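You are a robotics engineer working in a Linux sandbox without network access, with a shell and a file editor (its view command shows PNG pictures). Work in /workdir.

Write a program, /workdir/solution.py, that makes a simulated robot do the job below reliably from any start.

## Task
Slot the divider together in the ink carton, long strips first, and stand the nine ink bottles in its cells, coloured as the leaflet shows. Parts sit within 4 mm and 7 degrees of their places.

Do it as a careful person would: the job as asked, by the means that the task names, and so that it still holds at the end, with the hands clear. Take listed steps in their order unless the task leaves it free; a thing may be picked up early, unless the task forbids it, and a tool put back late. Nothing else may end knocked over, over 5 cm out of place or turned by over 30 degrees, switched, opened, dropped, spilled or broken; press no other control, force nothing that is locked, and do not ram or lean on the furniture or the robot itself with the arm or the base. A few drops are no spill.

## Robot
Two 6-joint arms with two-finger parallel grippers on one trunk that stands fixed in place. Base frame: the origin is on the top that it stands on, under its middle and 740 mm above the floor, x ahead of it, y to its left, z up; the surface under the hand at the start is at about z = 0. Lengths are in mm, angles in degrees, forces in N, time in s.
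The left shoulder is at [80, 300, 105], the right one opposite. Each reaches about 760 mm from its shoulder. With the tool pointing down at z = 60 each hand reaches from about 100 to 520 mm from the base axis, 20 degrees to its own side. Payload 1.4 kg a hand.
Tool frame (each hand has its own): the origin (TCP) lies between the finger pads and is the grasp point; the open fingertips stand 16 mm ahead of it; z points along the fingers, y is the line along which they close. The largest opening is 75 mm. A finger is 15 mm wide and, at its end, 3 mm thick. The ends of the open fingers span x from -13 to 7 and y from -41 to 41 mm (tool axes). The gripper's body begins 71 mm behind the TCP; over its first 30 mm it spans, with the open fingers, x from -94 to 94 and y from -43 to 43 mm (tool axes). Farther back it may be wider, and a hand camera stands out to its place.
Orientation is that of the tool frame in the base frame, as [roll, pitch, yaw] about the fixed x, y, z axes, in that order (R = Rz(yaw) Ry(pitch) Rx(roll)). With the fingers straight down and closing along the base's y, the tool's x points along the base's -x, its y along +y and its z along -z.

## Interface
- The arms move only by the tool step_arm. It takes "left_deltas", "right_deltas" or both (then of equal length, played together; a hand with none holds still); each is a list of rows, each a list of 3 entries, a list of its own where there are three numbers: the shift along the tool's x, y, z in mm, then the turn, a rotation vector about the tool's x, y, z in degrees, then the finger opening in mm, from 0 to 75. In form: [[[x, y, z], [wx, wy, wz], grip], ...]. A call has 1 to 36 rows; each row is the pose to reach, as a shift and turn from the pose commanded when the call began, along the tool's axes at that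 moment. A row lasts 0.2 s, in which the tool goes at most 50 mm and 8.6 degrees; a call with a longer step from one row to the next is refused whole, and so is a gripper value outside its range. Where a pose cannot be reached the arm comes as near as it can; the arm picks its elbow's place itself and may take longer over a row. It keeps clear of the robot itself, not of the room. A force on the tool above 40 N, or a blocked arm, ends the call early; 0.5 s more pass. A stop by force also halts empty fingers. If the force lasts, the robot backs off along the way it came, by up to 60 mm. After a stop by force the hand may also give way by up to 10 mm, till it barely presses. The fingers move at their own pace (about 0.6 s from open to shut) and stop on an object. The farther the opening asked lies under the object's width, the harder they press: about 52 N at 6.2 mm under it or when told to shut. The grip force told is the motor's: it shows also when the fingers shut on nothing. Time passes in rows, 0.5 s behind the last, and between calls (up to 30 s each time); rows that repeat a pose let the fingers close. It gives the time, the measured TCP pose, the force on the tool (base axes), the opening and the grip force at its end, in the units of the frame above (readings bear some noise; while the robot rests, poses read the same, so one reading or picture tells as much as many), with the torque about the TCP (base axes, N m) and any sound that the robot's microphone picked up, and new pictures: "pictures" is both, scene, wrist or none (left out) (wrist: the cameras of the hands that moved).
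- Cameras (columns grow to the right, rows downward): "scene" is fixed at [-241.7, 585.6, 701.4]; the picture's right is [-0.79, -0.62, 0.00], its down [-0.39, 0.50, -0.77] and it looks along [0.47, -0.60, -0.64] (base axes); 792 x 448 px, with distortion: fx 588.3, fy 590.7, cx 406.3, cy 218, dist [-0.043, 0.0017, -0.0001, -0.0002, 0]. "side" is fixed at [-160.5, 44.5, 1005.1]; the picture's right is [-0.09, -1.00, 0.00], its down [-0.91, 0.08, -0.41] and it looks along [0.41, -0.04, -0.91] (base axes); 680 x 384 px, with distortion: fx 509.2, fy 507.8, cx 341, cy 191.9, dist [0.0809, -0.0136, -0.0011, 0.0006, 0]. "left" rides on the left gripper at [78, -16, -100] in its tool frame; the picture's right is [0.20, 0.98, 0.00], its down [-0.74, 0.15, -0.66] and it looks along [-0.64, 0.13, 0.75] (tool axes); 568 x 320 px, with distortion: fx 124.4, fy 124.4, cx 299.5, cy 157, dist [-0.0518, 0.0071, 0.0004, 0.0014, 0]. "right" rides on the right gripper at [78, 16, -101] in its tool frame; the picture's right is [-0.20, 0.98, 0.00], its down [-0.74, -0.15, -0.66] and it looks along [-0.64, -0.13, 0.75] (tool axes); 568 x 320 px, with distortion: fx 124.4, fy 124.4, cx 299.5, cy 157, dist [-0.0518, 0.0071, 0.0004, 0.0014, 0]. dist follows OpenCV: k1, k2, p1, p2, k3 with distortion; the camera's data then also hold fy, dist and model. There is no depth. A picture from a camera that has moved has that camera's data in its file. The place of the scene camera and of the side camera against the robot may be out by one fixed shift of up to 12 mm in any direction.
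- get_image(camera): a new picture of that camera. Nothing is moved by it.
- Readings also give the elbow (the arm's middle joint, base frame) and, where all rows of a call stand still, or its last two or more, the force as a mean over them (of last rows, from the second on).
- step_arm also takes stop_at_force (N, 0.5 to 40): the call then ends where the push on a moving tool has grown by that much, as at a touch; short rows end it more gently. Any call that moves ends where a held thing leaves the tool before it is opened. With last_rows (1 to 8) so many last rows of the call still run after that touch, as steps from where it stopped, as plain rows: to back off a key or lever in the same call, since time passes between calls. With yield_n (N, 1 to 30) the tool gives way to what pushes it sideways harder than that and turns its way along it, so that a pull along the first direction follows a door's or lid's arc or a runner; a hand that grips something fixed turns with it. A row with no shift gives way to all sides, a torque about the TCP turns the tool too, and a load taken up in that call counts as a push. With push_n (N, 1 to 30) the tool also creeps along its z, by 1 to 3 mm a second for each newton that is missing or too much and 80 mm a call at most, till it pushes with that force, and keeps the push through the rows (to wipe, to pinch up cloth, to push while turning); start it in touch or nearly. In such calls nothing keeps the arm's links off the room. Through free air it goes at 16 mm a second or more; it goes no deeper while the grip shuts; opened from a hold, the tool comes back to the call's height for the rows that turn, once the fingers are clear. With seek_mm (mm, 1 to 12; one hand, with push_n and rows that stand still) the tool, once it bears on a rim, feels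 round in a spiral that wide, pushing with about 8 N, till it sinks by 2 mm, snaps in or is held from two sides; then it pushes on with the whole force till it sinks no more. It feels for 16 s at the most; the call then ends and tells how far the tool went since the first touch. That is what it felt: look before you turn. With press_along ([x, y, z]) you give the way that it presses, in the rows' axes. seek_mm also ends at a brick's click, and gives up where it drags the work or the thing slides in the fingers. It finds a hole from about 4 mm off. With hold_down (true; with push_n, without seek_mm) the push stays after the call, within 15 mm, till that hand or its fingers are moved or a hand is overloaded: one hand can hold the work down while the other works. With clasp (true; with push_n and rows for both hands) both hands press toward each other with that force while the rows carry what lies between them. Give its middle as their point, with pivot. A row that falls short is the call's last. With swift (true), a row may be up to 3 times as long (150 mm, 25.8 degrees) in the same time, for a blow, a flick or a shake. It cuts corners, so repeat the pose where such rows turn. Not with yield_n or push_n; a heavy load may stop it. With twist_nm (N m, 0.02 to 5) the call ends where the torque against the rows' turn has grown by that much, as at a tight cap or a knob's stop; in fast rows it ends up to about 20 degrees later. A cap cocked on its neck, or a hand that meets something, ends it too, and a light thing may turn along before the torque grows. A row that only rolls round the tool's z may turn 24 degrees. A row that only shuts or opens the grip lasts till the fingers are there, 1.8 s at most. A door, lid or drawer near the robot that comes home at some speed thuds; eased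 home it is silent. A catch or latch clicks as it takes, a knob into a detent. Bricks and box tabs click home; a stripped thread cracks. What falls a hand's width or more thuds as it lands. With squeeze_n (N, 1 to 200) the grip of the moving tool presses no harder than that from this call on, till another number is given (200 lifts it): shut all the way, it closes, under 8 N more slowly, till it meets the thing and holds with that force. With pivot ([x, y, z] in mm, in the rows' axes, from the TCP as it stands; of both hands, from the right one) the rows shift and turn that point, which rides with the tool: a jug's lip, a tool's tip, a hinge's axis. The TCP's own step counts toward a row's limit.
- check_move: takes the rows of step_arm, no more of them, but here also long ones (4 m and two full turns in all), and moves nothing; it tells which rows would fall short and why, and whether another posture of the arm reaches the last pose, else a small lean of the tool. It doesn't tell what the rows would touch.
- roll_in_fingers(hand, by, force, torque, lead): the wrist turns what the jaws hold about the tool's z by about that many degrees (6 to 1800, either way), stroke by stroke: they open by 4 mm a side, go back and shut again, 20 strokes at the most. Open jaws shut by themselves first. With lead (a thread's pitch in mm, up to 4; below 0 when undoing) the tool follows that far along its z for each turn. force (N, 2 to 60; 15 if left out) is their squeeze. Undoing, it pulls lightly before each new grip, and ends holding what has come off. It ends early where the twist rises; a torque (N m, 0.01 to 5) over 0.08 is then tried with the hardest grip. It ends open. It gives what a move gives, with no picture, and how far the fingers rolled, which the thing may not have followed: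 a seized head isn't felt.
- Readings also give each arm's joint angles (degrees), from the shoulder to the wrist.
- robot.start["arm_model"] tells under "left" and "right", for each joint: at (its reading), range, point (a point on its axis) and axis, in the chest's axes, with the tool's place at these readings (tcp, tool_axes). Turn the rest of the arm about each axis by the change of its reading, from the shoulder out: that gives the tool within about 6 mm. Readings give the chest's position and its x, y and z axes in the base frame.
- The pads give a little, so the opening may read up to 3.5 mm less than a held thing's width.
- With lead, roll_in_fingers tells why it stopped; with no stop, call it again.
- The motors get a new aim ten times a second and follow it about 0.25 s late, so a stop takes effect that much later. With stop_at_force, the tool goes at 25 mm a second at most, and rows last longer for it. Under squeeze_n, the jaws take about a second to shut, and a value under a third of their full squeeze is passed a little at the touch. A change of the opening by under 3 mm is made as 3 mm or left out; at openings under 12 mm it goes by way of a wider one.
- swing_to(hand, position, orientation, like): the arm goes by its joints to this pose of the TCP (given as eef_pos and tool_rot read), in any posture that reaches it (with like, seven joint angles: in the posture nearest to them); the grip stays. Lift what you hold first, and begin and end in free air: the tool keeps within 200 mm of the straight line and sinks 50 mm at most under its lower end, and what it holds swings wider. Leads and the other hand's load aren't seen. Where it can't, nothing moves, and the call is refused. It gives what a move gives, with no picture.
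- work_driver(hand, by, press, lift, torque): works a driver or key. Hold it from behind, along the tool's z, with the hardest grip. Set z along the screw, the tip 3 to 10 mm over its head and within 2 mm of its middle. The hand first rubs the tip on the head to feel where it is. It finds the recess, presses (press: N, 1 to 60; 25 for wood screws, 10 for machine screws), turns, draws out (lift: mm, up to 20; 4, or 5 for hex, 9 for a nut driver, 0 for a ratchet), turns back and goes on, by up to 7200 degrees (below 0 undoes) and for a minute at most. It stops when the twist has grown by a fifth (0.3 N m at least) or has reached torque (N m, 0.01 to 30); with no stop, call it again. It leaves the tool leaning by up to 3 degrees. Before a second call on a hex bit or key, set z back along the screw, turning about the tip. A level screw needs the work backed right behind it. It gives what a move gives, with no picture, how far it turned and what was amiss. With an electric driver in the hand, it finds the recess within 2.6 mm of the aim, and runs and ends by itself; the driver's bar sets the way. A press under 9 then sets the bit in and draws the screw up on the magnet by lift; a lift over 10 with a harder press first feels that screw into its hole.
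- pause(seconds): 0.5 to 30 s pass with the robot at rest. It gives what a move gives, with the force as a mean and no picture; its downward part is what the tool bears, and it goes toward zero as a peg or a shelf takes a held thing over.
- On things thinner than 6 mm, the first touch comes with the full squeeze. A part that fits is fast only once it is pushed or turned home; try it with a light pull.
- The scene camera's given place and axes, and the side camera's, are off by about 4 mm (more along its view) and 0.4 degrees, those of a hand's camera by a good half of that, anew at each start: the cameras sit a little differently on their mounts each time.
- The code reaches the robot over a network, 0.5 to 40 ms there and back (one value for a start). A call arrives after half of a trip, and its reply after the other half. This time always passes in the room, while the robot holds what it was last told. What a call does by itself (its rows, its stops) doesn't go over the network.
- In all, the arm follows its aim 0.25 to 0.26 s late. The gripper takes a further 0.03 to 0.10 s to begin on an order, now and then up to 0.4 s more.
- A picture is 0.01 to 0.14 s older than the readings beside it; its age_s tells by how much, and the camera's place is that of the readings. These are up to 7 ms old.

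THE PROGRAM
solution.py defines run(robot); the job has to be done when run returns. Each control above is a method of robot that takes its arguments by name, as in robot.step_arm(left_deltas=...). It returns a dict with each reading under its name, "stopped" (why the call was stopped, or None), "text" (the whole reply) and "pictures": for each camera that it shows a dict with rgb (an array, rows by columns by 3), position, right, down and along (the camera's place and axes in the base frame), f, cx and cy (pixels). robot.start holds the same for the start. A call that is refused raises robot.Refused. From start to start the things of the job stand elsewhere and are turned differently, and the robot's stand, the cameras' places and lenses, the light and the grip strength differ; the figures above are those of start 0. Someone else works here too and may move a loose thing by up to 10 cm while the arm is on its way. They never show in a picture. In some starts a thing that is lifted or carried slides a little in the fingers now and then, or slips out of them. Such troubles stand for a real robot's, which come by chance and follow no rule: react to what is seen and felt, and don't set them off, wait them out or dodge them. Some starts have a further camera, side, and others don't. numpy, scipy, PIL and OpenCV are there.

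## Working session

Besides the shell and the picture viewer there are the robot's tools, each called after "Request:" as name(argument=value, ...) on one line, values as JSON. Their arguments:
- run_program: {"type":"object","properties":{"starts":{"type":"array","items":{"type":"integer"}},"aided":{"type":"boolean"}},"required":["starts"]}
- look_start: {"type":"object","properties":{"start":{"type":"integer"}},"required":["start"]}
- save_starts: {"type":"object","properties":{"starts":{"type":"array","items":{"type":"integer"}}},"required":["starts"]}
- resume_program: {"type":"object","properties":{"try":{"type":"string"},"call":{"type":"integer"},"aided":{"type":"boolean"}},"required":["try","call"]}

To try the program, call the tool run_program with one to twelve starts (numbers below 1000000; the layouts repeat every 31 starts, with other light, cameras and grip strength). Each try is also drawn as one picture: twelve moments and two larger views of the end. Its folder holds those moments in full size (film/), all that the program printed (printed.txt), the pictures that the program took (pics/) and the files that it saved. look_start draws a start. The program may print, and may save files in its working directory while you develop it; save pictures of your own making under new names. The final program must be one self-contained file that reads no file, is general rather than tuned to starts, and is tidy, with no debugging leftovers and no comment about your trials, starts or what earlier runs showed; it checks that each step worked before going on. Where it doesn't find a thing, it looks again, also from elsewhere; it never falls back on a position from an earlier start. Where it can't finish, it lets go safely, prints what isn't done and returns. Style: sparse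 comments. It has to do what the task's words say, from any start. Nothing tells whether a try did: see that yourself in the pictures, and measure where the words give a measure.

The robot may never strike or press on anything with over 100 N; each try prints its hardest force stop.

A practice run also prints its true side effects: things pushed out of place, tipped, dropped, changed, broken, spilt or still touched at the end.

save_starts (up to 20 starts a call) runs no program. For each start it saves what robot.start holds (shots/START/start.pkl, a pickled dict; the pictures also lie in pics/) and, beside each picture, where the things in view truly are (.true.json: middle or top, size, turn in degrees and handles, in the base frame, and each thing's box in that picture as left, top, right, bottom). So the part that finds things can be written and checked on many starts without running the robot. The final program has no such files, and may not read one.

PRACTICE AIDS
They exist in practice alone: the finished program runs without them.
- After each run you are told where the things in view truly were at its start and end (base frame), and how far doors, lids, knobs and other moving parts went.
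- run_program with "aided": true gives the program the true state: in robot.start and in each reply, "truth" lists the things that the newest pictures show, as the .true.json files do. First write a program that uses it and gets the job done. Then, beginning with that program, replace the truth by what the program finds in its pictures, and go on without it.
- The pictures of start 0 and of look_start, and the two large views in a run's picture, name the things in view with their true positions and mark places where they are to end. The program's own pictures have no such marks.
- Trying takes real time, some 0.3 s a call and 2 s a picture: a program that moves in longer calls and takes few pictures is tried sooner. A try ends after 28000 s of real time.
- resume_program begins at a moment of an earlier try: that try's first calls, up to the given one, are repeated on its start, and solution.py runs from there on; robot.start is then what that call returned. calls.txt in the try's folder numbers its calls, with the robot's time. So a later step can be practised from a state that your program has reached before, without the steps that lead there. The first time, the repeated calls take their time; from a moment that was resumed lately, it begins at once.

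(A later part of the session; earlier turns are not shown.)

```bash
cd /workdir/dev && wc -l src/*.py lib.py && cat lib.py && cat src/01_geom.py src/02_models.py
```

```text
  127 src/01_geom.py
  132 src/02_models.py
  287 src/03_vision.py
  176 src/04_arm.py
  105 src/05_plan.py
  224 src/06_scene.py
   28 lib.py
 1079 total
import glob,sys
SRC='\n'.join(open(f).read().rstrip('\n')+'\n' for f in sorted(glob.glob('/workdir/dev/src/[0-9]*.py')))
open('/tmp/built.py','w').write(SRC)
exec(compile(SRC,'/tmp/built.py','exec'),globals())
np.set_printoptions(suppress=True,linewidth=200,precision=2)
def overlay(view,items,crop=(170,0,430,220),s=3,title=''):
    x0,y0,x1,y1=crop
    im=view.rgb[y0:y1,x0:x1,::-1]; im=np.clip(im*min(3,220/np.percentile(im,99.5)),0,255).astype(np.uint8)
    im=cv2.resize(im,None,fx=s,fy=s,interpolation=cv2.INTER_CUBIC)
    for model,frame in items:
        mk=sort_edges(view,model,frame)
        if not len(mk.points): continue
        o,w=find_edges(view,mk,1.5)
        for u,k,oo,ww in zip(mk.pixels,mk.kinds,o,w):
            c=(0,0,255) if ww==0 else (255,0,255) if abs(oo)>0.8 else [(0,255,255),(255,255,0),(0,255,0),(255,255,255)][k]
            cv2.circle(im,(int(((u[0]-x0+.5)*s-.5)*16),int(((u[1]-y0+.5)*s-.5)*16)),16,c,-1,cv2.LINE_AA,4)
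    cv2.putText(im,title,(3,14),0,0.5,(255,255,255),1)
    return im
def sheet(ims,n,path='/tmp/m.png'):
    ims=list(ims); H=max(i.shape[0] for i in ims);W=max(i.shape[1] for i in ims)
    ims=[np.pad(i,((0,H-i.shape[0]),(0,W-i.shape[1]),(0,0))) for i in ims]
    while len(ims)%n: ims.append(ims[0]*0)
    cv2.imwrite(path,np.vstack([np.hstack(ims[i:i+n]) for i in range(0,len(ims),n)]))
def pose_of(r,h):
    T=np.eye(4); T[:3,:3]=Rotation.from_euler('xyz',r[h+'_tool_rot'],degrees=True).as_matrix(); T[:3,3]=r[h+'_eef_pos']; return T
def show6(v): return np.r_[v[:3],np.degrees(v[3:])]
LOG=[]
def DEBUG(*a): print(*a)
"""Builds the divider in the ink carton and stands the nine bottles in it as the leaflet shows.

The fixed cameras give rough places. Every grasp and every insertion is then steered by fitting
models of the parts to the hand camera's picture. Units are mm and radians.
"""
import functools
import itertools
from collections import Counter, namedtuple

import cv2
import numpy as np
from scipy.ndimage import maximum_filter
from scipy.spatial import ConvexHull
from scipy.spatial.transform import Rotation

DEG = np.pi / 180
EX, EY, EZ = np.eye(3)

CARTON = np.array([163.0, 145.0, 50.0])
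CARD = 4.0
CELL_PITCH = np.array([53.0, 47.0])
STRIP_LENGTH = {"long": 153.0, "short": 135.0}
STRIP_HEIGHT = 42.0
STAND = np.array([100.0, 170.0, 22.0])
STAND_SLOTS = [("long", -66.0), ("long", -22.0), ("short", 22.0), ("short", 66.0)]
SLOT_FLOOR = 12.0
BOTTLE_RADIUS, BOTTLE_HEIGHT, CAP_RADIUS = 20.0, 79.0, 14.0
LABEL = (17.5, 40.5)
SHEET = np.array([420.0, 297.0])
SHEET_LEAN = 27 * DEG
INKS = ("red", "green", "blue", "yellow")


class Failed(Exception):
    """A step did not work."""


# ---------------------------------------------------------------- geometry

def rotation(vector):
    return cv2.Rodrigues(np.asarray(vector, float))[0]


def rotvec(matrix):
    return Rotation.from_matrix(matrix).as_rotvec()


def pose(shift=(0, 0, 0), turn=(0, 0, 0)):
    out = np.eye(4)
    out[:3, :3], out[:3, 3] = rotation(turn), shift
    return out


def on_table(x, y, yaw=0.0):
    return pose((x, y, 0), (0, 0, yaw))


def nudged(frame, twist):
    return frame @ pose(twist[:3], twist[3:])


def between(frame, other):
    """The shift and turn, in the first frame's axes, that lead to the other frame."""
    step = inverse(frame) @ other
    return np.r_[step[:3, 3], rotvec(step[:3, :3])]


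def inverse(frame):
    out = np.eye(4)
    out[:3, :3] = frame[:3, :3].T
    out[:3, 3] = -frame[:3, :3].T @ frame[:3, 3]
    return out


def apply(frame, points):
    return np.asarray(points) @ frame[:3, :3].T + frame[:3, 3]


def unit(vectors):
    return vectors / np.maximum(np.linalg.norm(vectors, axis=-1, keepdims=True), 1e-9)


def yaw_of(frame):
    return np.arctan2(frame[1, 0], frame[0, 0])


def wrapped(angle, period=2 * np.pi):
    return (angle + period / 2) % period - period / 2


def grid(*axes):
    return np.stack(np.meshgrid(*axes, indexing="ij"), -1).reshape(-1, len(axes))


# A convex solid is a set of planes (n, d) with n.p + d <= 0 inside.
Solid = namedtuple("Solid", "planes hue")


def hull(points, hue="pale"):
    planes = ConvexHull(np.asarray(points, float)).equations
    return Solid(planes[np.unique(planes.round(5), axis=0, return_index=True)[1]], hue)


def box(low, high, hue="card"):
    normals = np.vstack([np.eye(3), -np.eye(3)])
    return Solid(np.c_[normals, np.r_[-np.asarray(high, float), low]], hue)


def placed(solids, frame, grow=0.0):
    back = inverse(frame)
    return [Solid(s.planes @ back - [0, 0, 0, grow], s.hue) for s in solids]


def cast(eye, rays, solids):
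    """First hit of each ray: its length in rays, the solid (-1 for none) and that solid's face."""
    shape, rays = rays.shape[:-1], rays.reshape(-1, 3)
    length, which, face = np.full(len(rays), np.inf), np.full(len(rays), -1), np.full(len(rays), -1)
    for i, solid in enumerate(solids):
        slope = rays @ solid.planes[:, :3].T
        slope[slope == 0] = 1e-12
        cross = -(solid.planes[:, :3] @ eye + solid.planes[:, 3]) / slope
        entries = np.where(slope < 0, cross, -np.inf)
        enter = entries.max(1)
        hit = (enter < np.where(slope > 0, cross, np.inf).min(1)) & (enter > 0) & (enter < length)
        length[hit], which[hit], face[hit] = enter[hit], i, entries.argmax(1)[hit]
    return length.reshape(shape), which.reshape(shape), face.reshape(shape)


# ---------------------------------------------------------------- models of the things

OUTLINE, BRINK, FLUTES, STRIPE = range(4)
FINGER_LINES = [((7.7, 1.2, 13), (7.7, 5.8, -12)), ((7.7, 7.6, -18), (7.7, 18.9, -45)), ((-60, 3.3, -40), (-8, 0, 13))]
Edges = namedtuple("Edges", "points tangents spans kinds owners")


class Model:
    """Solids, and the lines on them that show in a picture."""

    def __init__(self):
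        self.solids, self.lines = [], []

    def add_box(self, low, high, hue="card", axes=(), frame=np.eye(4), trim=3.0):
        low, high = np.array(low, float), np.array(high, float)
        self.solids += placed([box(low, high, hue)], frame)
        for axis in axes:
            for corner in itertools.product(*[(low[k],) if k == axis else (low[k], high[k]) for k in range(3)]):
                end = np.array(corner)
                end[axis] = high[axis]
                self.add_line(apply(frame, corner), apply(frame, end), OUTLINE, trim)

    def add_line(self, start, end, kind, trim):
        length = np.linalg.norm(end - start)
        trim = min(trim, length / 2)
        count = int((length - 2 * trim) / 4.5) + 1
        for along in np.linspace(trim, length - trim, count):
            tangent = (end - start) / length
            self.lines.append((start + along * tangent, tangent, trim, kind, len(self.solids) - 1))

    def add_strip(self, size, frame):
        half = np.array([STRIP_LENGTH[size], CARD, STRIP_HEIGHT]) / 2
        if size == "long":
            self.add_box(-half, half, "card", (0, 2), frame, trim=6.0)
        else:
            self.add_box(-half, half - 0.2 * EZ, "pale", (0, 2), frame, trim=6.0)
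            self.add_box(half * [-1, -1, 1] - 0.2 * EZ, half, "card", (), frame)
        self.add_line(apply(frame, half * [-1, 0, 1]), apply(frame, half * [1, 0, 1]), FLUTES, 10.0)

    def edges(self, eye):
        return Edges(*map(np.array, zip(*self.lines)))


def carton_model(strips=()):
    """The carton with the given (size, frame) strips in it; x is its long way."""
    model = Model()
    x, y, z = CARTON * [0.5, 0.5, 1]
    for turn, (reach, width) in enumerate([(x, y), (y, x)] * 2):
        side = pose(turn=turn * 90 * DEG * EZ)
        model.add_box((reach - CARD, -width, 0), (reach, width, z), axes=(1,), frame=side, trim=5.0)
        model.add_line(*apply(side, [(reach - CARD - 0.3, s * (width - CARD), z) for s in (-1, 1)]), BRINK, 5.0)
    model.add_box((1 - x, 1 - y, 0), (x - 1, y - 1, CARD))
    for line in CELL_PITCH[1] * np.array([-0.5, 0.5]):
        model.add_line(np.array([8 - x, line, CARD + 0.9]), np.array([x - 8, line, CARD + 0.9]), STRIPE, 5.0)
    for size, frame in strips:
        model.add_strip(size, frame)
    return model


def slot_frame(slot):
    return pose((0, STAND_SLOTS[slot][1], SLOT_FLOOR + STRIP_HEIGHT / 2))


def stand_model(slots):
    model = Model()
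    model.add_box(STAND * [-0.5, -0.5, 0], STAND * [0.5, 0.5, 1], axes=(0, 1))
    for slot in slots:
        model.add_strip(STAND_SLOTS[slot][0], slot_frame(slot))
    return model


def strip_model(size):
    model = Model()
    model.add_strip(size, np.eye(4))
    return model


def ring(radius, z, count=16):
    angles = np.arange(count) * 2 * np.pi / count
    return np.c_[radius * np.cos(angles), radius * np.sin(angles), np.full(count, z)]


class BottleModel:
    """An ink bottle; its origin is the middle of its foot."""

    SHOULDER = [(20.0, 44.0), (19.3, 49.5), (17.3, 55.0), (14.0, 60.0)]

    def __init__(self, ink):
        r = BOTTLE_RADIUS
        self.solids = [hull(np.vstack([ring(*step) for step in steps]), hue) for steps, hue in [
            ([(r, 0), (r, LABEL[0])], ink),
            ([(r, LABEL[0]), (r, LABEL[1])], "pale"),
            ([(r, LABEL[1])] + self.SHOULDER, ink),
            ([(CAP_RADIUS, 60), (CAP_RADIUS, BOTTLE_HEIGHT)], ink)]]

    def edges(self, eye):
        lines = []
        facing = np.arctan2(eye[1], eye[0])
        for radius, z, owner, reach in [(BOTTLE_RADIUS, 0, 0, 75), (BOTTLE_RADIUS, LABEL[0], 0, 66),
                                        (BOTTLE_RADIUS, LABEL[1], 2, 75), (CAP_RADIUS, BOTTLE_HEIGHT, 3, 180)]:
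            for a in facing + np.linspace(-reach, reach, 15) * DEG:
                out = np.array([np.cos(a), np.sin(a), 0])
                lines.append((radius * out + z * EZ, np.cross(EZ, out), 1.5, OUTLINE, owner))
        profile = [(BOTTLE_RADIUS, z, 0.0, 0) for z in (3, 7, 11, 15)]
        profile += [(CAP_RADIUS, z, 0.0, 3) for z in (65, 69, 73, 77)]
        profile += [(BOTTLE_RADIUS, 42.5, 0.0, 2), (19.8, 46.5, 0.12, 2), (19.3, 49.5, 0.24, 2), (18.5, 52, 0.36, 2)]
        for radius, z, slope, owner in profile:
            cosine = (radius - slope * (eye[2] - z)) / max(np.hypot(eye[0], eye[1]), 1.0)
            if abs(cosine) < 0.9:
                for a in facing + np.array([-1, 1]) * np.arccos(cosine):
                    out = np.array([np.cos(a), np.sin(a), 0])
                    lines.append((radius * out + z * EZ, unit(EZ - slope * out), 1.5, OUTLINE, owner))
        return Edges(*map(np.array, zip(*lines)))


def hand_solids(opening):
    """Fingers and gripper body in the tool frame."""
    finger = np.array([(x, y, z) for x, z, thick in [(7, 16, 3), (-5, 16, 3), (7, -55, 24), (7, -70, 24),
                                                      (-90, -55, 24), (-90, -70, 24)] for y in (0, thick)], float)
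    fingers = [hull((finger + [0, opening / 2, 0]) * [1, side, 1]) for side in (-1, 1)]
    return fingers + [box((-95, -43, -90), (8, 43, -64), "pale")]



def finger_model(opening):
    """The fingers' outlines as the hand's own camera sees them, in the tool frame."""
    model = Model()
    for side in (-1, 1):
        for line in FINGER_LINES:
            model.add_line(*((np.array(line) + [0, opening / 2, 0]) * [1, side, 1])[::-side], BRINK, 2.0)
    return model
```

```bash
cd /workdir/dev && cat src/03_vision.py
```

```text
# ---------------------------------------------------------------- vision

# Hues as log(R/G) and log(B/G).
HUES = {"table": (-0.38, -0.10), "card": (0.14, -0.26), "pale": (-0.03, 0.0), "line": (-0.5, 0.6),
        "red": (1.2, 0.0), "green": (-0.95, -0.47), "blue": (-0.62, 0.68), "yellow": (0.14, -1.4)}
LUMA = np.array([0.299, 0.587, 0.114])
CHROMA = np.array([[1.0, -0.2], [-1.0, -0.2], [0.0, 0.4]])
Fit = namedtuple("Fit", "frame information support count")


class View:
    """One picture with its lens, its given place and how well each pixel matches each hue."""

    def __init__(self, picture):
        self.rgb = np.asarray(picture["rgb"], np.float32)
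        self.focal = np.array([picture["f"], picture.get("fy", picture["f"])])
        self.centre = np.array([picture["cx"], picture["cy"]]) - 0.5
        self.dist = np.asarray(picture.get("dist", np.zeros(5)), float)
        self.frame = np.eye(4)
        axes = np.array([picture["right"], picture["down"], picture["along"]]).T
        self.frame[:3, :3], self.frame[:3, 3] = Rotation.from_matrix(axes).as_matrix(), picture["position"]
        self.in_front = []
        self._maps = {}
        logs = np.log(cv2.GaussianBlur(self.rgb, (0, 0), 0.8) + 4)
        chroma = logs[..., [0, 2]] - logs[..., [1]]
        table = np.linalg.norm(chroma - HUES["table"], axis=-1) < 0.17
        self.cast, self.level = np.zeros(2), np.median(logs)
        if table.mean() > 0.03:
            self.cast, self.level = np.median(chroma[table], 0) - HUES["table"], np.median(logs[table])
        self.chroma, self.light = (chroma - self.cast).astype(np.float32), logs.mean(-1)

    def match(self, hue):
        if hue not in self._maps:
            self._maps[hue] = np.clip(self._match(hue), 0, 1).astype(np.float32)
        return self._maps[hue]

    def _match(self, hue):
        a, b = self.chroma[..., 0], self.chroma[..., 1]
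        if hue.startswith("not "):
            return 1 - self.match(hue[4:])
        if hue == "line":
            return (b - a + 0.3) / 0.4
        if hue == "paper":
            return self.match("pale") * np.clip((self.light - self.level) / 0.35, 0, 1)
        if hue == "print":
            return 1 - self.match("paper") - self.match("table")
        if hue == "ink":
            return np.max([self.match(ink) for ink in INKS], 0)
        aim = np.array(HUES[hue])
        if hue in INKS:
            base = np.array(HUES["table" if hue == "green" else "card" if hue == "yellow" else "pale"])
            way = aim - base
            along = ((a - base[0]) * way[0] + (b - base[1]) * way[1]) / (way @ way)
            across = abs((a - base[0]) * way[1] - (b - base[1]) * way[0]) / (way @ way)
            return np.clip((along - 0.25) / 0.3, 0, 1) * np.clip(2 - across / np.maximum(0.28 * along, 0.01), 0, 1)
        if hue == "card":
            a, b = a - np.clip(a - aim[0], 0, 0.15), b - np.clip(b - aim[1], -0.25, 0)
        return 1.7 - np.hypot(a - aim[0], b - aim[1]) / 0.13

    def project(self, points):
        """Pixels of points given in the camera's frame; far off for those that it cannot see."""
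        depth = points[..., 2]
        x, y = points[..., 0] / np.maximum(depth, 1e-3), points[..., 1] / np.maximum(depth, 1e-3)
        k1, k2, p1, p2, k3 = self.dist
        limit = 1.5 * np.sum((np.array(self.rgb.shape[1::-1]) * 0.6 / self.focal) ** 2)
        r = np.minimum(x * x + y * y, limit)
        gain = 1 + r * (k1 + r * (k2 + r * k3))
        pixels = np.stack([x * gain + 2 * p1 * x * y + p2 * (r + 2 * x * x),
                           y * gain + p1 * (r + 2 * y * y) + 2 * p2 * x * y], -1) * self.focal + self.centre
        return np.where((r < limit)[..., None], pixels, -1e4)

    def inside(self, pixels, margin=0):
        height, width = self.rgb.shape[:2]
        return ((pixels >= margin) & (pixels <= np.array([width, height]) - 1 - margin)).all(-1)

    def read(self, image, pixels):
        flat = pixels.reshape(-1, 2).astype(np.float32)
        padded = np.zeros((-(-len(flat) // 1024) * 1024 + 1024, 2), np.float32)
        padded[:len(flat)] = flat
        out = cv2.remap(image, padded.reshape(-1, 1024, 2), None, cv2.INTER_LINEAR)
        return out.reshape((-1,) + image.shape[2:])[:len(flat)].reshape(pixels.shape[:-1] + image.shape[2:])

    def visible(self, points):
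        """Whether points in the camera's frame are in the picture and clear of known things in front."""
        return self.inside(self.project(points), 1) & (cast(np.zeros(3), points, self.in_front)[0] > 1)


def swatches(model, eye, fineness=18):
    """Points on and just round a model as the eye sees it, grouped by the hue that they should show."""
    anchors = model.edges(eye).points
    middle = (anchors.min(0) + anchors.max(0)) / 2
    radius = np.linalg.norm(anchors - middle, axis=1).max() * 1.15 + 10
    forward = unit(middle - eye)
    across = unit(np.cross(forward, [0.6, 0.8, 0.0] if abs(forward[2]) > 0.9 else EZ))
    steps = grid(*[np.linspace(-radius, radius, 2 * fineness)] * 2)
    rays = middle - eye + steps[:, :1] * across + steps[:, 1:] * np.cross(forward, across)
    length, which, _ = cast(eye, rays, model.solids)
    halo = cast(eye, rays, placed(model.solids, np.eye(4), 10.0))[0]
    rim = (which < 0) & np.isfinite(halo)
    groups = {"not " + model.solids[0].hue: eye + rays[rim] * halo[rim, None]}
    hues = np.array([s.hue for s in model.solids] + [""])[which]
    for hue in sorted(set(hues) - {""}):
        groups[hue] = eye + rays[hues == hue] * length[hues == hue, None]
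    stripes = anchors[model.edges(eye).kinds == STRIPE]
    stripes = stripes[cast(eye, stripes - eye, model.solids)[0] > 0.995]
    if len(stripes) > 20:
        groups["line"] = stripes[::2]
    return groups


def scores(view, groups, frame, shifts):
    """Mean match of the groups for each shift along the table; hidden points count as unsure."""
    to_camera = inverse(view.frame)
    moves = (np.c_[shifts, np.zeros(len(shifts))] @ to_camera[:3, :3].T).astype(np.float32)
    total, weight = np.zeros(len(shifts)), 0.0
    for hue, points in groups.items():
        points = apply(to_camera @ frame, points).astype(np.float32)
        share = 0.4 if hue in ("line", "pale") else 1.0
        clear = cast(np.zeros(3), points, view.in_front)[0] > 1
        pixels = view.project(points[clear] + moves[:, None])
        inside = view.inside(pixels)
        unsure = 0.3 * (len(points) - inside.sum(1)) + 1e-3
        total += share * ((view.read(view.match(hue), pixels) * inside).sum(1) + 0.4 * unsure) / (inside.sum(1) + unsure)
        weight += share
    return total / weight


def search(view, sample, frame, reach, swing, step=6.0):
    """Best place for a thing on the table near a guess; sample(eye) gives its swatches."""
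    x, y, yaw, best = frame[0, 3], frame[1, 3], yaw_of(frame), 0.0
    turn = 10 * DEG
    for _ in range(3):
        count = np.ceil(np.broadcast_to(reach, 2) / step)
        shifts = grid(*[np.arange(-n, n + 1) * step for n in count])
        options = []
        for angle in yaw + np.arange(-round(swing / turn), round(swing / turn) + 1) * turn:
            trial = on_table(x, y, angle)
            score = scores(view, sample(apply(inverse(trial), view.frame[:3, 3])), trial, shifts)
            options.append((score.max(), angle, *(shifts[score.argmax()] + [x, y])))
        best, yaw, x, y = max(options)
        reach, step, swing, turn = step * 1.2, step / 2.5, min(swing, turn * 0.8), turn / 2.5
    return on_table(x, y, yaw), best


def blobs(view, hue, z, size, least, most):
    """Places over the table, at height z, where a hue fills a patch of the given size."""
    xs, ys = np.arange(-120, 740, 5.0), np.arange(-860, 620, 5.0)
    points = np.c_[grid(xs, ys), np.full(len(xs) * len(ys), z)]
    plan = view.read(view.match(hue), view.project(apply(inverse(view.frame), points))).reshape(len(xs), len(ys))
    plan = cv2.GaussianBlur(plan, (0, 0), size / 15)
    peaks = np.flatnonzero((plan == maximum_filter(plan, int(size / 5) + 3)) & (plan > least))
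    return points[peaks[np.argsort(-plan.flat[peaks])[:most]], :2]


Marks = namedtuple("Marks", "points pixels normals strides kinds hues scales")


def sort_edges(view, model, frame):
    """The model's edge points that show, each with its kind and its normal in the picture.

    An outline parts its owner's hue from another one, and its normal points away from the owner.
    """
    eye = inverse(frame)[:3, 3]
    points, tangents, spans, kinds, owners = model.edges(eye)
    seen = apply(frame, points)
    pixels = view.project(seen)
    sideways = unit(np.cross(points - eye, tangents))
    along = view.project(apply(frame, points + tangents)) - pixels
    normals = unit(along)[:, ::-1] * [-1, 1]
    scale = np.sum((view.project(apply(frame, points + sideways)) - pixels) * normals, -1)
    scale = np.where(abs(scale) < 1e-3, 1e-3, scale)
    probes = points[:, None] + (sideways / scale[:, None])[:, None] * np.array([-2.2, -0.5, 0.5, 2.2])[:, None]
    which = cast(eye, probes - eye, model.solids)[1]
    names = np.array([s.hue for s in model.solids] + [""])
    hues, own = names[owners], names[which] == names[owners][:, None]
    outline = (own[:, 1] != own[:, 2]) & (own[:, 0] == own[:, 1]) & (own[:, 2] == own[:, 3])
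    keep = np.choose(kinds, [outline, own.all(1), np.linalg.norm(along, axis=1) > 0.45,
                             (which == owners[:, None]).all(1)])
    keep &= (cast(eye, points - eye, model.solids)[0] > 0.992) & view.visible(seen) & view.inside(pixels, 3)
    normals = np.where(((kinds == BRINK) | own[:, 2])[:, None], -normals, normals)
    strides = unit(along) * np.clip(np.linalg.norm(along, axis=1) * spans, 1.0, 11.0)[:, None]
    return Marks(*[a[keep] for a in (points, pixels, normals, strides, kinds, hues, abs(scale))])


def find_edges(view, marks, reach):
    """How far along its normal each edge truly lies, in pixels, and the weight of that finding."""
    steps = np.arange(-reach - 5, reach + 5.01, 0.5)
    ramp = np.linspace(-1, 1, 15)
    trend = np.linalg.qr(np.vander(ramp, 3))[0]
    places = (marks.pixels[:, None, None] + steps[:, None, None] * marks.normals[:, None, None]
              + ramp[:, None] * marks.strides[:, None, None])
    patch = view.read(view.rgb, places) / np.exp(view.level)
    response, gate = np.zeros((len(places), len(steps))), np.ones((len(places), len(steps)))

    def smoothed(values, sigma, shift=0.0):
        kernel = np.exp(-0.5 * ((steps[:, None] + shift - steps) / sigma) ** 2)
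        return np.einsum("ts,ns...->nt...", kernel / kernel.sum(1, keepdims=True), values)

    # The cameras blur colour more than brightness, so each edge is placed by one of the two alone.
    light, tint = patch @ LUMA, patch.mean(2) @ CHROMA
    darkening = -np.gradient(smoothed(light.mean(2), 0.5), 0.5, axis=1)
    way = unit(smoothed(tint, 1.0, 3.0) - smoothed(tint, 1.0, -3.0))
    change = np.sum(np.gradient(smoothed(tint, 1.0), 0.5, axis=1) * way, -1)
    for hue in set(marks.hues):
        rows = np.flatnonzero((marks.hues == hue) & (marks.kinds <= BRINK))
        if not len(rows):
            continue
        match = view.read(view.match(hue), places[rows]).mean(2) if hue else np.ones((len(rows), len(steps)))
        inner, outer = smoothed(match, 0.7, -2.5), smoothed(match, 0.7, 2.5)
        outline = marks.kinds[rows, None] == OUTLINE
        response[rows] = np.where(outline & (hue != "pale"), change[rows] / 0.04, darkening[rows] / 0.09)
        gate[rows] = np.clip(np.where(outline, inner - outer, smoothed(match, 0.7, 1.0)) * 2.5, 0, 1)
    rows = marks.kinds == STRIPE
    blue = patch[rows].mean(2) @ [-1, 0, 1]
    response[rows] = (smoothed(blue, 0.7) - np.maximum(smoothed(blue, 0.7, -3), smoothed(blue, 0.7, 3)) * (reach > 3)
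                      - smoothed(blue, 3.0) * (reach <= 3)) / 0.2
    for row in np.flatnonzero(marks.kinds == FLUTES):
        shades = np.log(light[row] + 0.25)
        ripple = (shades - shades @ trend @ trend.T).var(1)
        energy = np.sqrt(smoothed(ripple[None], max(marks.scales[row] * 1.2, 0.8))[0])
        response[row] = (energy - np.percentile(energy, 25)) / 0.07
    window = np.exp(-0.5 * (steps / (1.5 * reach)) ** 2) * (abs(steps) <= reach)
    peak, rows = (response * gate * window).argmax(1).clip(3, len(steps) - 4), np.arange(len(places))
    strength = (response * gate)[rows, peak]
    peak += np.stack([response[rows, peak + k] for k in range(-2, 3)]).argmax(0) - 2
    left, top, right = (response[rows, peak + k] for k in (-1, 0, 1))
    offsets = steps[peak] + 0.25 * np.clip((left - right) / np.minimum(left + right - 2 * top, -1e-6), -2, 2)
    found = (strength > 0.22) & (top >= np.maximum(left, right)) & (abs(offsets) < reach)
    return offsets, np.clip(strength, 0, 1) ** 2 * found * np.array([1.0, 1.0, 0.5, 2.0])[marks.kinds]


def fit(view, model, guess, spread, start=None, reaches=(7, 5, 3, 2, 1.5, 1.5)):
    """Refines a thing's frame, as the camera has it, by the edges in the picture.

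    spread is the covariance of the guess, in the thing's axes.
    """
    prior, frame = np.linalg.inv(spread), guess if start is None else start
    information, support, count = np.zeros((6, 6)), 0.0, 0
    probe = np.diag([0.1] * 3 + [0.001] * 3)
    for reach in reaches:
        marks = sort_edges(view, model, frame)
        if len(marks.points) < 8:
            return Fit(frame, np.zeros((6, 6)), 0.0, 0)
        offsets, weights = find_edges(view, marks, reach)
        slopes = np.stack([np.sum((view.project(apply(nudged(frame, d), marks.points)) - marks.pixels)
                                  * marks.normals, -1) / d.sum() for d in probe], -1)
        step, away = np.zeros(6), between(guess, frame)
        for tolerance in np.array([3, 2, 1.5, 1, 1, 1]) * max(reach / 4, 0.5):
            trust = weights / (1 + ((offsets - slopes @ step) / tolerance) ** 2) ** 2 / max(reach / 3, 0.5) ** 2
            information = slopes.T @ (slopes * trust[:, None])
            step = np.linalg.solve(information + prior, slopes.T @ (trust * offsets) - prior @ away)
        frame = nudged(frame, step)
        good, sure = (weights > 0) & (abs(offsets - slopes @ step) < 0.8), marks.kinds != BRINK
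        support, count = good[sure if sure.any() else ~sure].mean(), int(good.sum())
    return Fit(frame, information, support, count)


def on_sheet(right, up):
    """Points of the leaflet; its origin is the middle of its lower edge, and x points behind it."""
    right, up = grid(np.atleast_1d(right), np.atleast_1d(up)).T
    return np.c_[up * np.sin(SHEET_LEAN), -right, up * np.cos(SHEET_LEAN)]


def leaflet_swatches(eye):
    rows = np.arange(20, 250, 32)
    return {"paper": np.vstack([on_sheet(np.arange(-200, 201, 25), [5, 13]), on_sheet([-204, 205], rows),
                                on_sheet([-100, 0, 101], rows[:6])]),
            "print": np.vstack([on_sheet([-160, -145, -55, -40, 45, 60], [55, 75, 170, 190]),
                                on_sheet([140, 155], [165, 185])]),
            "ink": CHART,
            "table": on_sheet(np.arange(-200, 201, 25), 0) - 8 * EX}


def read_chart(view, frame):
    """The inks of the leaflet's view from above, row by row from the top left, and how clear they are."""
    shifts = on_sheet(*[np.arange(-16, 17, 2)] * 2)
    points = CHART[:, None] + on_sheet([-4, 0, 4], [-4, 0, 4])
    pixels = view.project(apply(inverse(view.frame) @ frame, shifts[:, None, None] + points))
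    matches = np.stack([view.read(view.match(ink), pixels).mean(-1) for ink in INKS], -1)
    ranked = np.sort(matches, -1)
    margins = ranked[..., -1] - ranked[..., -2]
    best = (margins.mean(1) + margins.min(1)).argmax()
    return tuple(INKS[k] for k in matches[best].argmax(1)), margins[best].min()


CHART = np.vstack([on_sheet(150 + 29.5 * np.array([-1, 0, 1]), 70 + 26.5 * row) for row in (1, 0, -1)])
```

```bash
cd /workdir/dev && cat src/04_arm.py src/05_plan.py
```

```text
# ---------------------------------------------------------------- arms

FRICTION = np.array([0.33, 0.9, 0.75, 0.7, 0.55, 0.55]) * DEG
SLACK = np.array([0.15, 0.03, 0.03, 0.05, 0.1, 0.13]) * DEG
SCATTER, LEAST_STEP = 0.12 * DEG, 0.22 * DEG
CARRY = np.radians([0.0, -25, 110, 75, 90, 0])
JOINT_SETS = np.array(list(itertools.product((0, 1), repeat=6))[1:])


class Stopped(Failed):
    """A move ended early."""


class Arm:
    """One arm: its kinematics, and moves that allow for the friction and play in its joints.

    A posture holds the true angles: the readings less the play, plus the estimated errors in value.
    """

    def __init__(self, robot, name):
        self.robot, self.name = robot, name
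        model, chest = robot.start["arm_model"][name], np.array(robot.start["chest position"]) * EZ
        self.real = np.linalg.norm(model["axis"], axis=1) > 0.5
        self.zero, self.limits = (np.radians(model[key])[self.real] for key in ("at", "range"))
        self.points = np.array(model["point"])[self.real] + chest
        self.axes = unit(np.array(model["axis"])[self.real])
        self.tcp = pose(np.array(model["tcp"]) + chest, rotvec(np.array(model["tool_axes"]).T))
        self.mount = inverse(self.tcp) @ View(robot.start["pictures"][name]).frame
        self.value, self.play, self.joints = np.zeros(6), np.zeros(6), self.zero
        self.lag = np.c_[np.zeros(6), FRICTION]
        self.lag_spread = np.array([np.diag([0.4 * DEG, 0.3 * f]) ** 2 for f in FRICTION])
        self.grip = self.opening = 75.0
        self.aim, self.aim_known = self.zero, False

    @property
    def posture(self):
        return self.joints - self.play + self.value

    @property
    def frame(self):
        return self.tool(self.posture)

    def camera(self, change=0.0):
        return self.tool(self.posture + change) @ self.mount

    def links(self, joints):
        """How each link has moved from the model's posture, for any number of postures."""
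        angles = (np.asarray(joints) - self.zero)[..., None, None]
        cross = np.cross(np.eye(3), self.axes[:, None])
        moves = np.zeros(angles.shape[:-2] + (4, 4))
        moves[..., :3, :3] = np.eye(3) + np.sin(angles) * cross + (1 - np.cos(angles)) * (cross @ cross)
        moves[..., :3, 3] = self.points - (moves[..., :3, :3] @ self.points[..., None])[..., 0]
        moves[..., 3, 3] = 1
        for k in range(1, 6):
            moves[..., k, :, :] = moves[..., k - 1, :, :] @ moves[..., k, :, :]
        return moves

    def tool(self, joints):
        return self.links(joints)[..., 5, :, :] @ self.tcp

    def pivots(self, links):
        return (links[..., :3, :3] @ self.points[..., None])[..., 0] + links[..., :3, 3]

    def slopes(self, links):
        """The TCP's shift and the tool's turn, in base axes, for a turn of each joint."""
        axes = (links[..., :3, :3] @ self.axes[..., None])[..., 0]
        levers = (links[..., 5:, :, :] @ self.tcp)[..., :3, 3] - self.pivots(links)
        return np.concatenate([np.cross(axes, levers), axes], -1).swapaxes(-1, -2)

    def solve(self, goals):
        """Postures for tool frames, and how far each is from a joint's stop (below 0 if out of reach)."""
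        shape, goals = np.shape(goals)[:-2], np.reshape(goals, (-1, 4, 4))
        joints = np.tile(np.radians([0.0, 10, 100, 60, 90, 0]), (len(goals), 1))
        away = goals[:, :2, 3] - 45 * goals[:, :2, 0] - 165 * goals[:, :2, 2] - self.points[0, :2]
        joints[:, 0] = np.arctan2(away[:, 1], away[:, 0]) * self.axes[0, 2]
        for _ in range(12):
            links = self.links(joints)
            tool = links[:, 5] @ self.tcp
            error = np.c_[goals[:, :3, 3] - tool[:, :3, 3], rotvec(goals[:, :3, :3] @ tool[:, :3, :3].swapaxes(1, 2))]
            miss = (abs(error) * [1, 1, 1, 200, 200, 200]).max(1)
            if miss.max() < 0.01:
                break
            step = np.linalg.solve(self.slopes(links) + 1e-9 * np.eye(6), error[..., None])[..., 0]
            step /= np.maximum(abs(step[:, :5]).max(1, keepdims=True) / 0.5, 1)
            joints = np.clip(joints + step, *(self.limits + [-0.2, 0.2]).T)
        return joints.reshape(shape + (6,)), np.where(miss < 0.1, self.room(joints), -1.0).reshape(shape)

    def room(self, postures):
        """The least angle left to a stop, to a stretched elbow or to a straight wrist."""
        low = np.maximum(self.limits[:, 0], np.radians([-180, -180, 22, -180, 30, -180]))
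        high = np.minimum(self.limits[:, 1], np.radians([180, 180, 165, 180, 150, 180]))
        return np.minimum(postures - self.value - low, high - postures + self.value).min(-1)

    def note(self, reply):
        joints = np.radians(reply[self.name + "_joint angles"])[self.real]
        miss = reply[self.name + "_eef_pos"] - self.tool(joints)[:3, 3]
        joints += np.linalg.pinv(self.slopes(self.links(joints))[:3]) @ miss
        self.play = np.clip(self.play + joints - self.joints, -SLACK, SLACK)
        self.joints, self.opening = joints, reply[self.name + "_grip_width"]

    def restate_aim(self):
        """Rows count from the commanded pose, which is known again only after a swing."""
        frame = self.tool(self.joints)
        angles = Rotation.from_matrix(frame[:3, :3]).as_euler("xyz", degrees=True)
        like = np.zeros(len(self.real))
        like[self.real] = np.degrees(self.joints)
        self.aim, self.aim_known = self.joints, True
        self.note(self.robot.swing_to(hand=self.name, position=frame[:3, 3].tolist(),
                                      orientation=angles.tolist(), like=like.tolist()))
        self.lag[:, 0] = 0

    def send(self, aims, **options):
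        for first in range(0, len(aims), 22):
            batch = np.clip(aims[first:first + 22], *(self.limits + [0.003, -0.003]).T)
            steps = [between(self.tool(self.aim), frame) for frame in self.tool(batch)]
            rows = [[step[:3].tolist(), np.degrees(step[3:]).tolist(), float(self.grip)] for step in steps]
            reply = self.robot.step_arm(**{self.name + "_deltas": rows}, pictures="none", **options)
            self.aim = batch[-1]
            self.note(reply)
            if reply["stopped"]:
                self.aim, self.aim_known = self.joints + self.lag[:, 0], False
                self.lag_spread[:, 0, 0] += FRICTION ** 2
                raise Stopped(reply["stopped"])

    def follow(self, path, pace, free=True, **options):
        """Goes through the postures at no more than pace mm a row, leading each joint by its lag."""
        path = np.vstack([self.posture, path])
        dense = np.vstack([np.linspace(a, b, 12, endpoint=False) for a, b in zip(path, path[1:])] + [path[-1:]])
        frames = self.tool(dense)
        steps = np.array([between(a, b) for a, b in zip(frames, frames[1:])])
        rows = np.maximum(np.linalg.norm(steps[:, :3], axis=1) / pace, np.linalg.norm(steps[:, 3:], axis=1) / (5 * DEG))
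        rows = np.r_[0, np.cumsum(rows + 1e-9)]
        speeds = np.ones(int(np.ceil(rows[-1])))
        if len(speeds) > 2:
            speeds = np.r_[0.4, speeds, 0.4]
        at = np.cumsum(speeds) / speeds.sum() * rows[-1]
        sag, friction = self.lag.T
        resting = (self.aim + self.joints + sag) / 2
        aims, way, last = [], np.zeros(6), path[0]
        for goal in np.stack([np.interp(at, rows, angles) for angles in dense.T], -1):
            moved = abs(goal - last) > 0.1 * DEG
            way, last = np.where(moved, np.sign(goal - last), way), np.where(moved, goal, last)
            aims.append(np.where(way, goal - self.value + sag + way * (friction + SLACK), resting))
        self.send(np.array(aims), **options)
        self.lag_spread[:, 0, 0] += (0.03 * DEG) ** 2 + (0.015 * abs(path[-1] - path[0])[1:4].max()) ** 2
        if free:
            self.learn_lag(way)

    def learn_lag(self, way):
        for k in np.flatnonzero(way):
            share, spread = np.array([1.0, way[k]]), self.lag_spread[k]
            gain = spread @ share / (share @ spread @ share + SCATTER ** 2)
            self.lag[k] += gain * (self.aim[k] - self.joints[k] - share @ self.lag[k])
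            self.lag_spread[k] = spread - np.outer(gain, share @ spread)

    def steer(self, goal, carried, tolerance, tries=10, free=True):
        """Brings a frame that rides with the tool to the goal, moving only the joints that are worth it."""
        def error(change):
            return between(goal, self.tool(self.posture + change) @ carried) / tolerance

        for _ in range(tries):
            miss = error(0.0)
            if abs(miss).max() < 1:
                break
            slopes = np.stack([error(d) - miss for d in np.eye(6) * 1e-3], -1) * 1e3 * JOINT_SETS[:, None]
            steps = -np.linalg.pinv(slopes) @ miss
            steps = np.sign(steps) * np.maximum(abs(steps), LEAST_STEP) * JOINT_SETS
            left = (miss + (slopes @ steps[..., None])[..., 0]) ** 2
            blur = ((slopes * SCATTER) ** 2).sum(-1)
            self.follow([self.posture + steps[(left + left ** 2 + blur).sum(1).argmin()]], 6.0, free)
        return abs(error(0.0)).max()

    def set_grip(self, opening, **options):
        self.grip = opening
        self.send(np.array([self.aim] * 3), **options)

# ---------------------------------------------------------------- planning

Column = namedtuple("Column", "cost turn lean")
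Plan = namedtuple("Plan", "cost arm carried pick place")
# How the top of a lift may give way toward the arm: the angle, and the height that it pivots about.
LEANS = [(0, 0), (12 * DEG, 0), (25 * DEG, 0), (20 * DEG, 170)]
NO_LOAD = np.zeros((0, 4))


def hand_spheres(arm, opening):
    """The hand as spheres (x, y, z, radius) in the tool frame."""
    rows = [(x, side * (opening + thick) / 2, z, thick / 2) for side in (-1, 1) for z, thick, xs in [
        (14, 4, (5, -3)), (6, 4, (5, -4, -11)), (-3, 5, (4, -7, -18)), (-13, 7, (4, -11, -26)),
        (-25, 12, (1, -19, -38)), (-38, 17, (-1, -25, -50)), (-52, 24, (-5, -30, -55, -78))] for x in xs]
    rows += [(x, y, -77, 15) for x in (-81, -56, -31, -7) for y in (-29, 0, 29)]
    rows += [(-45, 0, -110, 35), (-45, 0, -160, 48), (15, 0, -100, 22), (52, 0, -105, 22)]
    return np.array(rows + [(91, 19 * np.sign(arm.mount[1, 3]), -115, 24)], float)


def body(arm, postures, spheres):
    """Centres and radii of the spheres that ride with the tool, then of the forearm's and the upper arm's."""
    links = arm.links(postures)
    tool, pivots = links[..., 5, :, :] @ arm.tcp, arm.pivots(links)
    hand = spheres[:, :3] @ tool[..., :3, :3].swapaxes(-1, -2) + tool[..., None, :3, 3]
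    limbs = [np.linspace(pivots[..., k, :], pivots[..., k - 1, :], count, endpoint=False, axis=-2)
             for k, count in [(4, 2), (3, 5), (2, 7)]]
    return np.concatenate([hand] + limbs, -2), np.r_[spheres[:, 3], np.full(14, 45.0)]


def gap_to(solids, centres, radii):
    """The least gap between a set of spheres and the solids."""
    low, high = centres.reshape(-1, 3).min(0), centres.reshape(-1, 3).max(0)
    corners, gap = grid(*zip(low, high)), np.full(centres.shape[:-2], 60.0)
    for solid in solids:
        normals, offsets = solid.planes[:, :3].T, solid.planes[:, 3]
        if (corners @ normals + offsets).min(0).max() < 80:
            gap = np.minimum(gap, ((centres @ normals + offsets).max(-1) - radii).min(-1))
    return gap


def clearance(arm, postures, spheres, solids):
    """The least gap to the solids, to the arm's own upper part and to its foot, for each posture."""
    centres, radii = body(arm, postures, spheres)
    hand, upper = centres[..., :len(spheres), None, :], centres[..., None, -7:, :]
    foot = arm.points[0] * [1, 1, 0] + np.outer([20, 60, 100], EZ)
    own = np.minimum(np.linalg.norm(hand - upper, axis=-1).min(-1) - 44,
                     np.linalg.norm(hand - foot, axis=-1).min(-1) - 76)
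    return np.minimum((own - spheres[:, 3]).min(-1), gap_to(solids, centres, radii))


def grasp(point, tilt):
    """A thing's frame in the tool's, if the fingers meet that point of it, swung toward its x by tilt."""
    return inverse(pose(point, (0, np.pi - tilt, 0)) @ pose((-1, 0, -8)))


def column(arm, frame, heights, lean):
    """A thing's frames as it is lifted straight up; above the third height it leans toward the arm."""
    outward = unit((frame[:3, 3] - arm.points[0]) * [1, 1, 0])
    pivot, frames = frame[:3, 3] + lean[1] * EZ, []
    for height in heights:
        angle = lean[0] * max(height - heights[2], 0) / (heights[-1] - heights[2])
        frames.append(pose(pivot + height * EZ, np.cross(outward, EZ) * angle) @ pose(-pivot) @ frame)
    return np.array(frames)


def best_column(arm, frame, turns, carried, heights, opening, load, solids):
    """The best way round to hold a thing at its frame; turns maps each allowed turn to its cost."""
    options = list(itertools.product(turns, LEANS))
    frames = np.array([column(arm, frame @ pose(turn=turn * EZ), heights, lean) for turn, lean in options])
    postures, room = arm.solve(frames @ inverse(carried))
    room = np.minimum(room[:, :3].min(1) - 1.5 * DEG, room.min(1))
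    usable = np.flatnonzero(room > 1 * DEG)
    if not len(usable):
        return None
    gaps = clearance(arm, postures[usable], hand_spheres(arm, opening), solids).min(1)
    upper = frames[usable, 3:]
    centres = load[:, :3] @ upper[..., :3, :3].swapaxes(-1, -2) + upper[..., None, :3, 3]
    gaps = np.minimum(gaps, gap_to(solids, centres, load[:, 3]).min(1) + 3)
    costs = np.array([turns[turn] + 1.5 * lean[0] + lean[1] / 300 for turn, lean in options])[usable]
    costs += abs(postures[usable, 0, 4:] - CARRY[4:]) @ [1.0, 0.25]
    costs += 3 * np.exp(-room[usable] / (3 * DEG)) + 5 * np.exp(-np.maximum(gaps, 0) / 4)
    best = np.where(gaps > 1, costs, np.inf).argmin()
    stretch = max(np.linalg.norm((frame[:3, 3] - arm.points[0])[:2]) - 400, 0) / 200
    return Column(costs[best] + stretch, *options[usable[best]]) if gaps[best] > 1 else None


def route(arm, goal, spheres, solids):
    """Postures that lead to the goal, drawing in and up on the way as far as is needed."""
    def drawn(posture, share):
        return posture + share * (CARRY - posture) * [0, 1, 1, 1, 1, 0]

    start, options = arm.posture, []
    for first, second, late in itertools.product((0, 0.3, 0.6, 1), (0, 0.3, 0.6, 1), (0, 1)):
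        path = np.array([start, drawn(start, first), drawn(goal, second), goal])
        if late:
            path[1:3, 5] = 0
        dense = np.concatenate([np.linspace(a, b, n) for a, b, n in zip(path, path[1:], (8, 20, 8))])
        gaps = clearance(arm, dense, spheres, solids)
        length = abs(np.diff(path, axis=0)).max(1).sum()
        options.append((np.mean(np.exp(-np.maximum(gaps, -30) / 10)) + 0.02 * length, gaps.min(), gaps[0], path[1:]))
    _, least, first, path = min(options, key=lambda option: option[0])
    if least < min(first, 2.0) - 0.5:
        raise Failed("no clear way for the %s arm" % arm.name)
    return path
```

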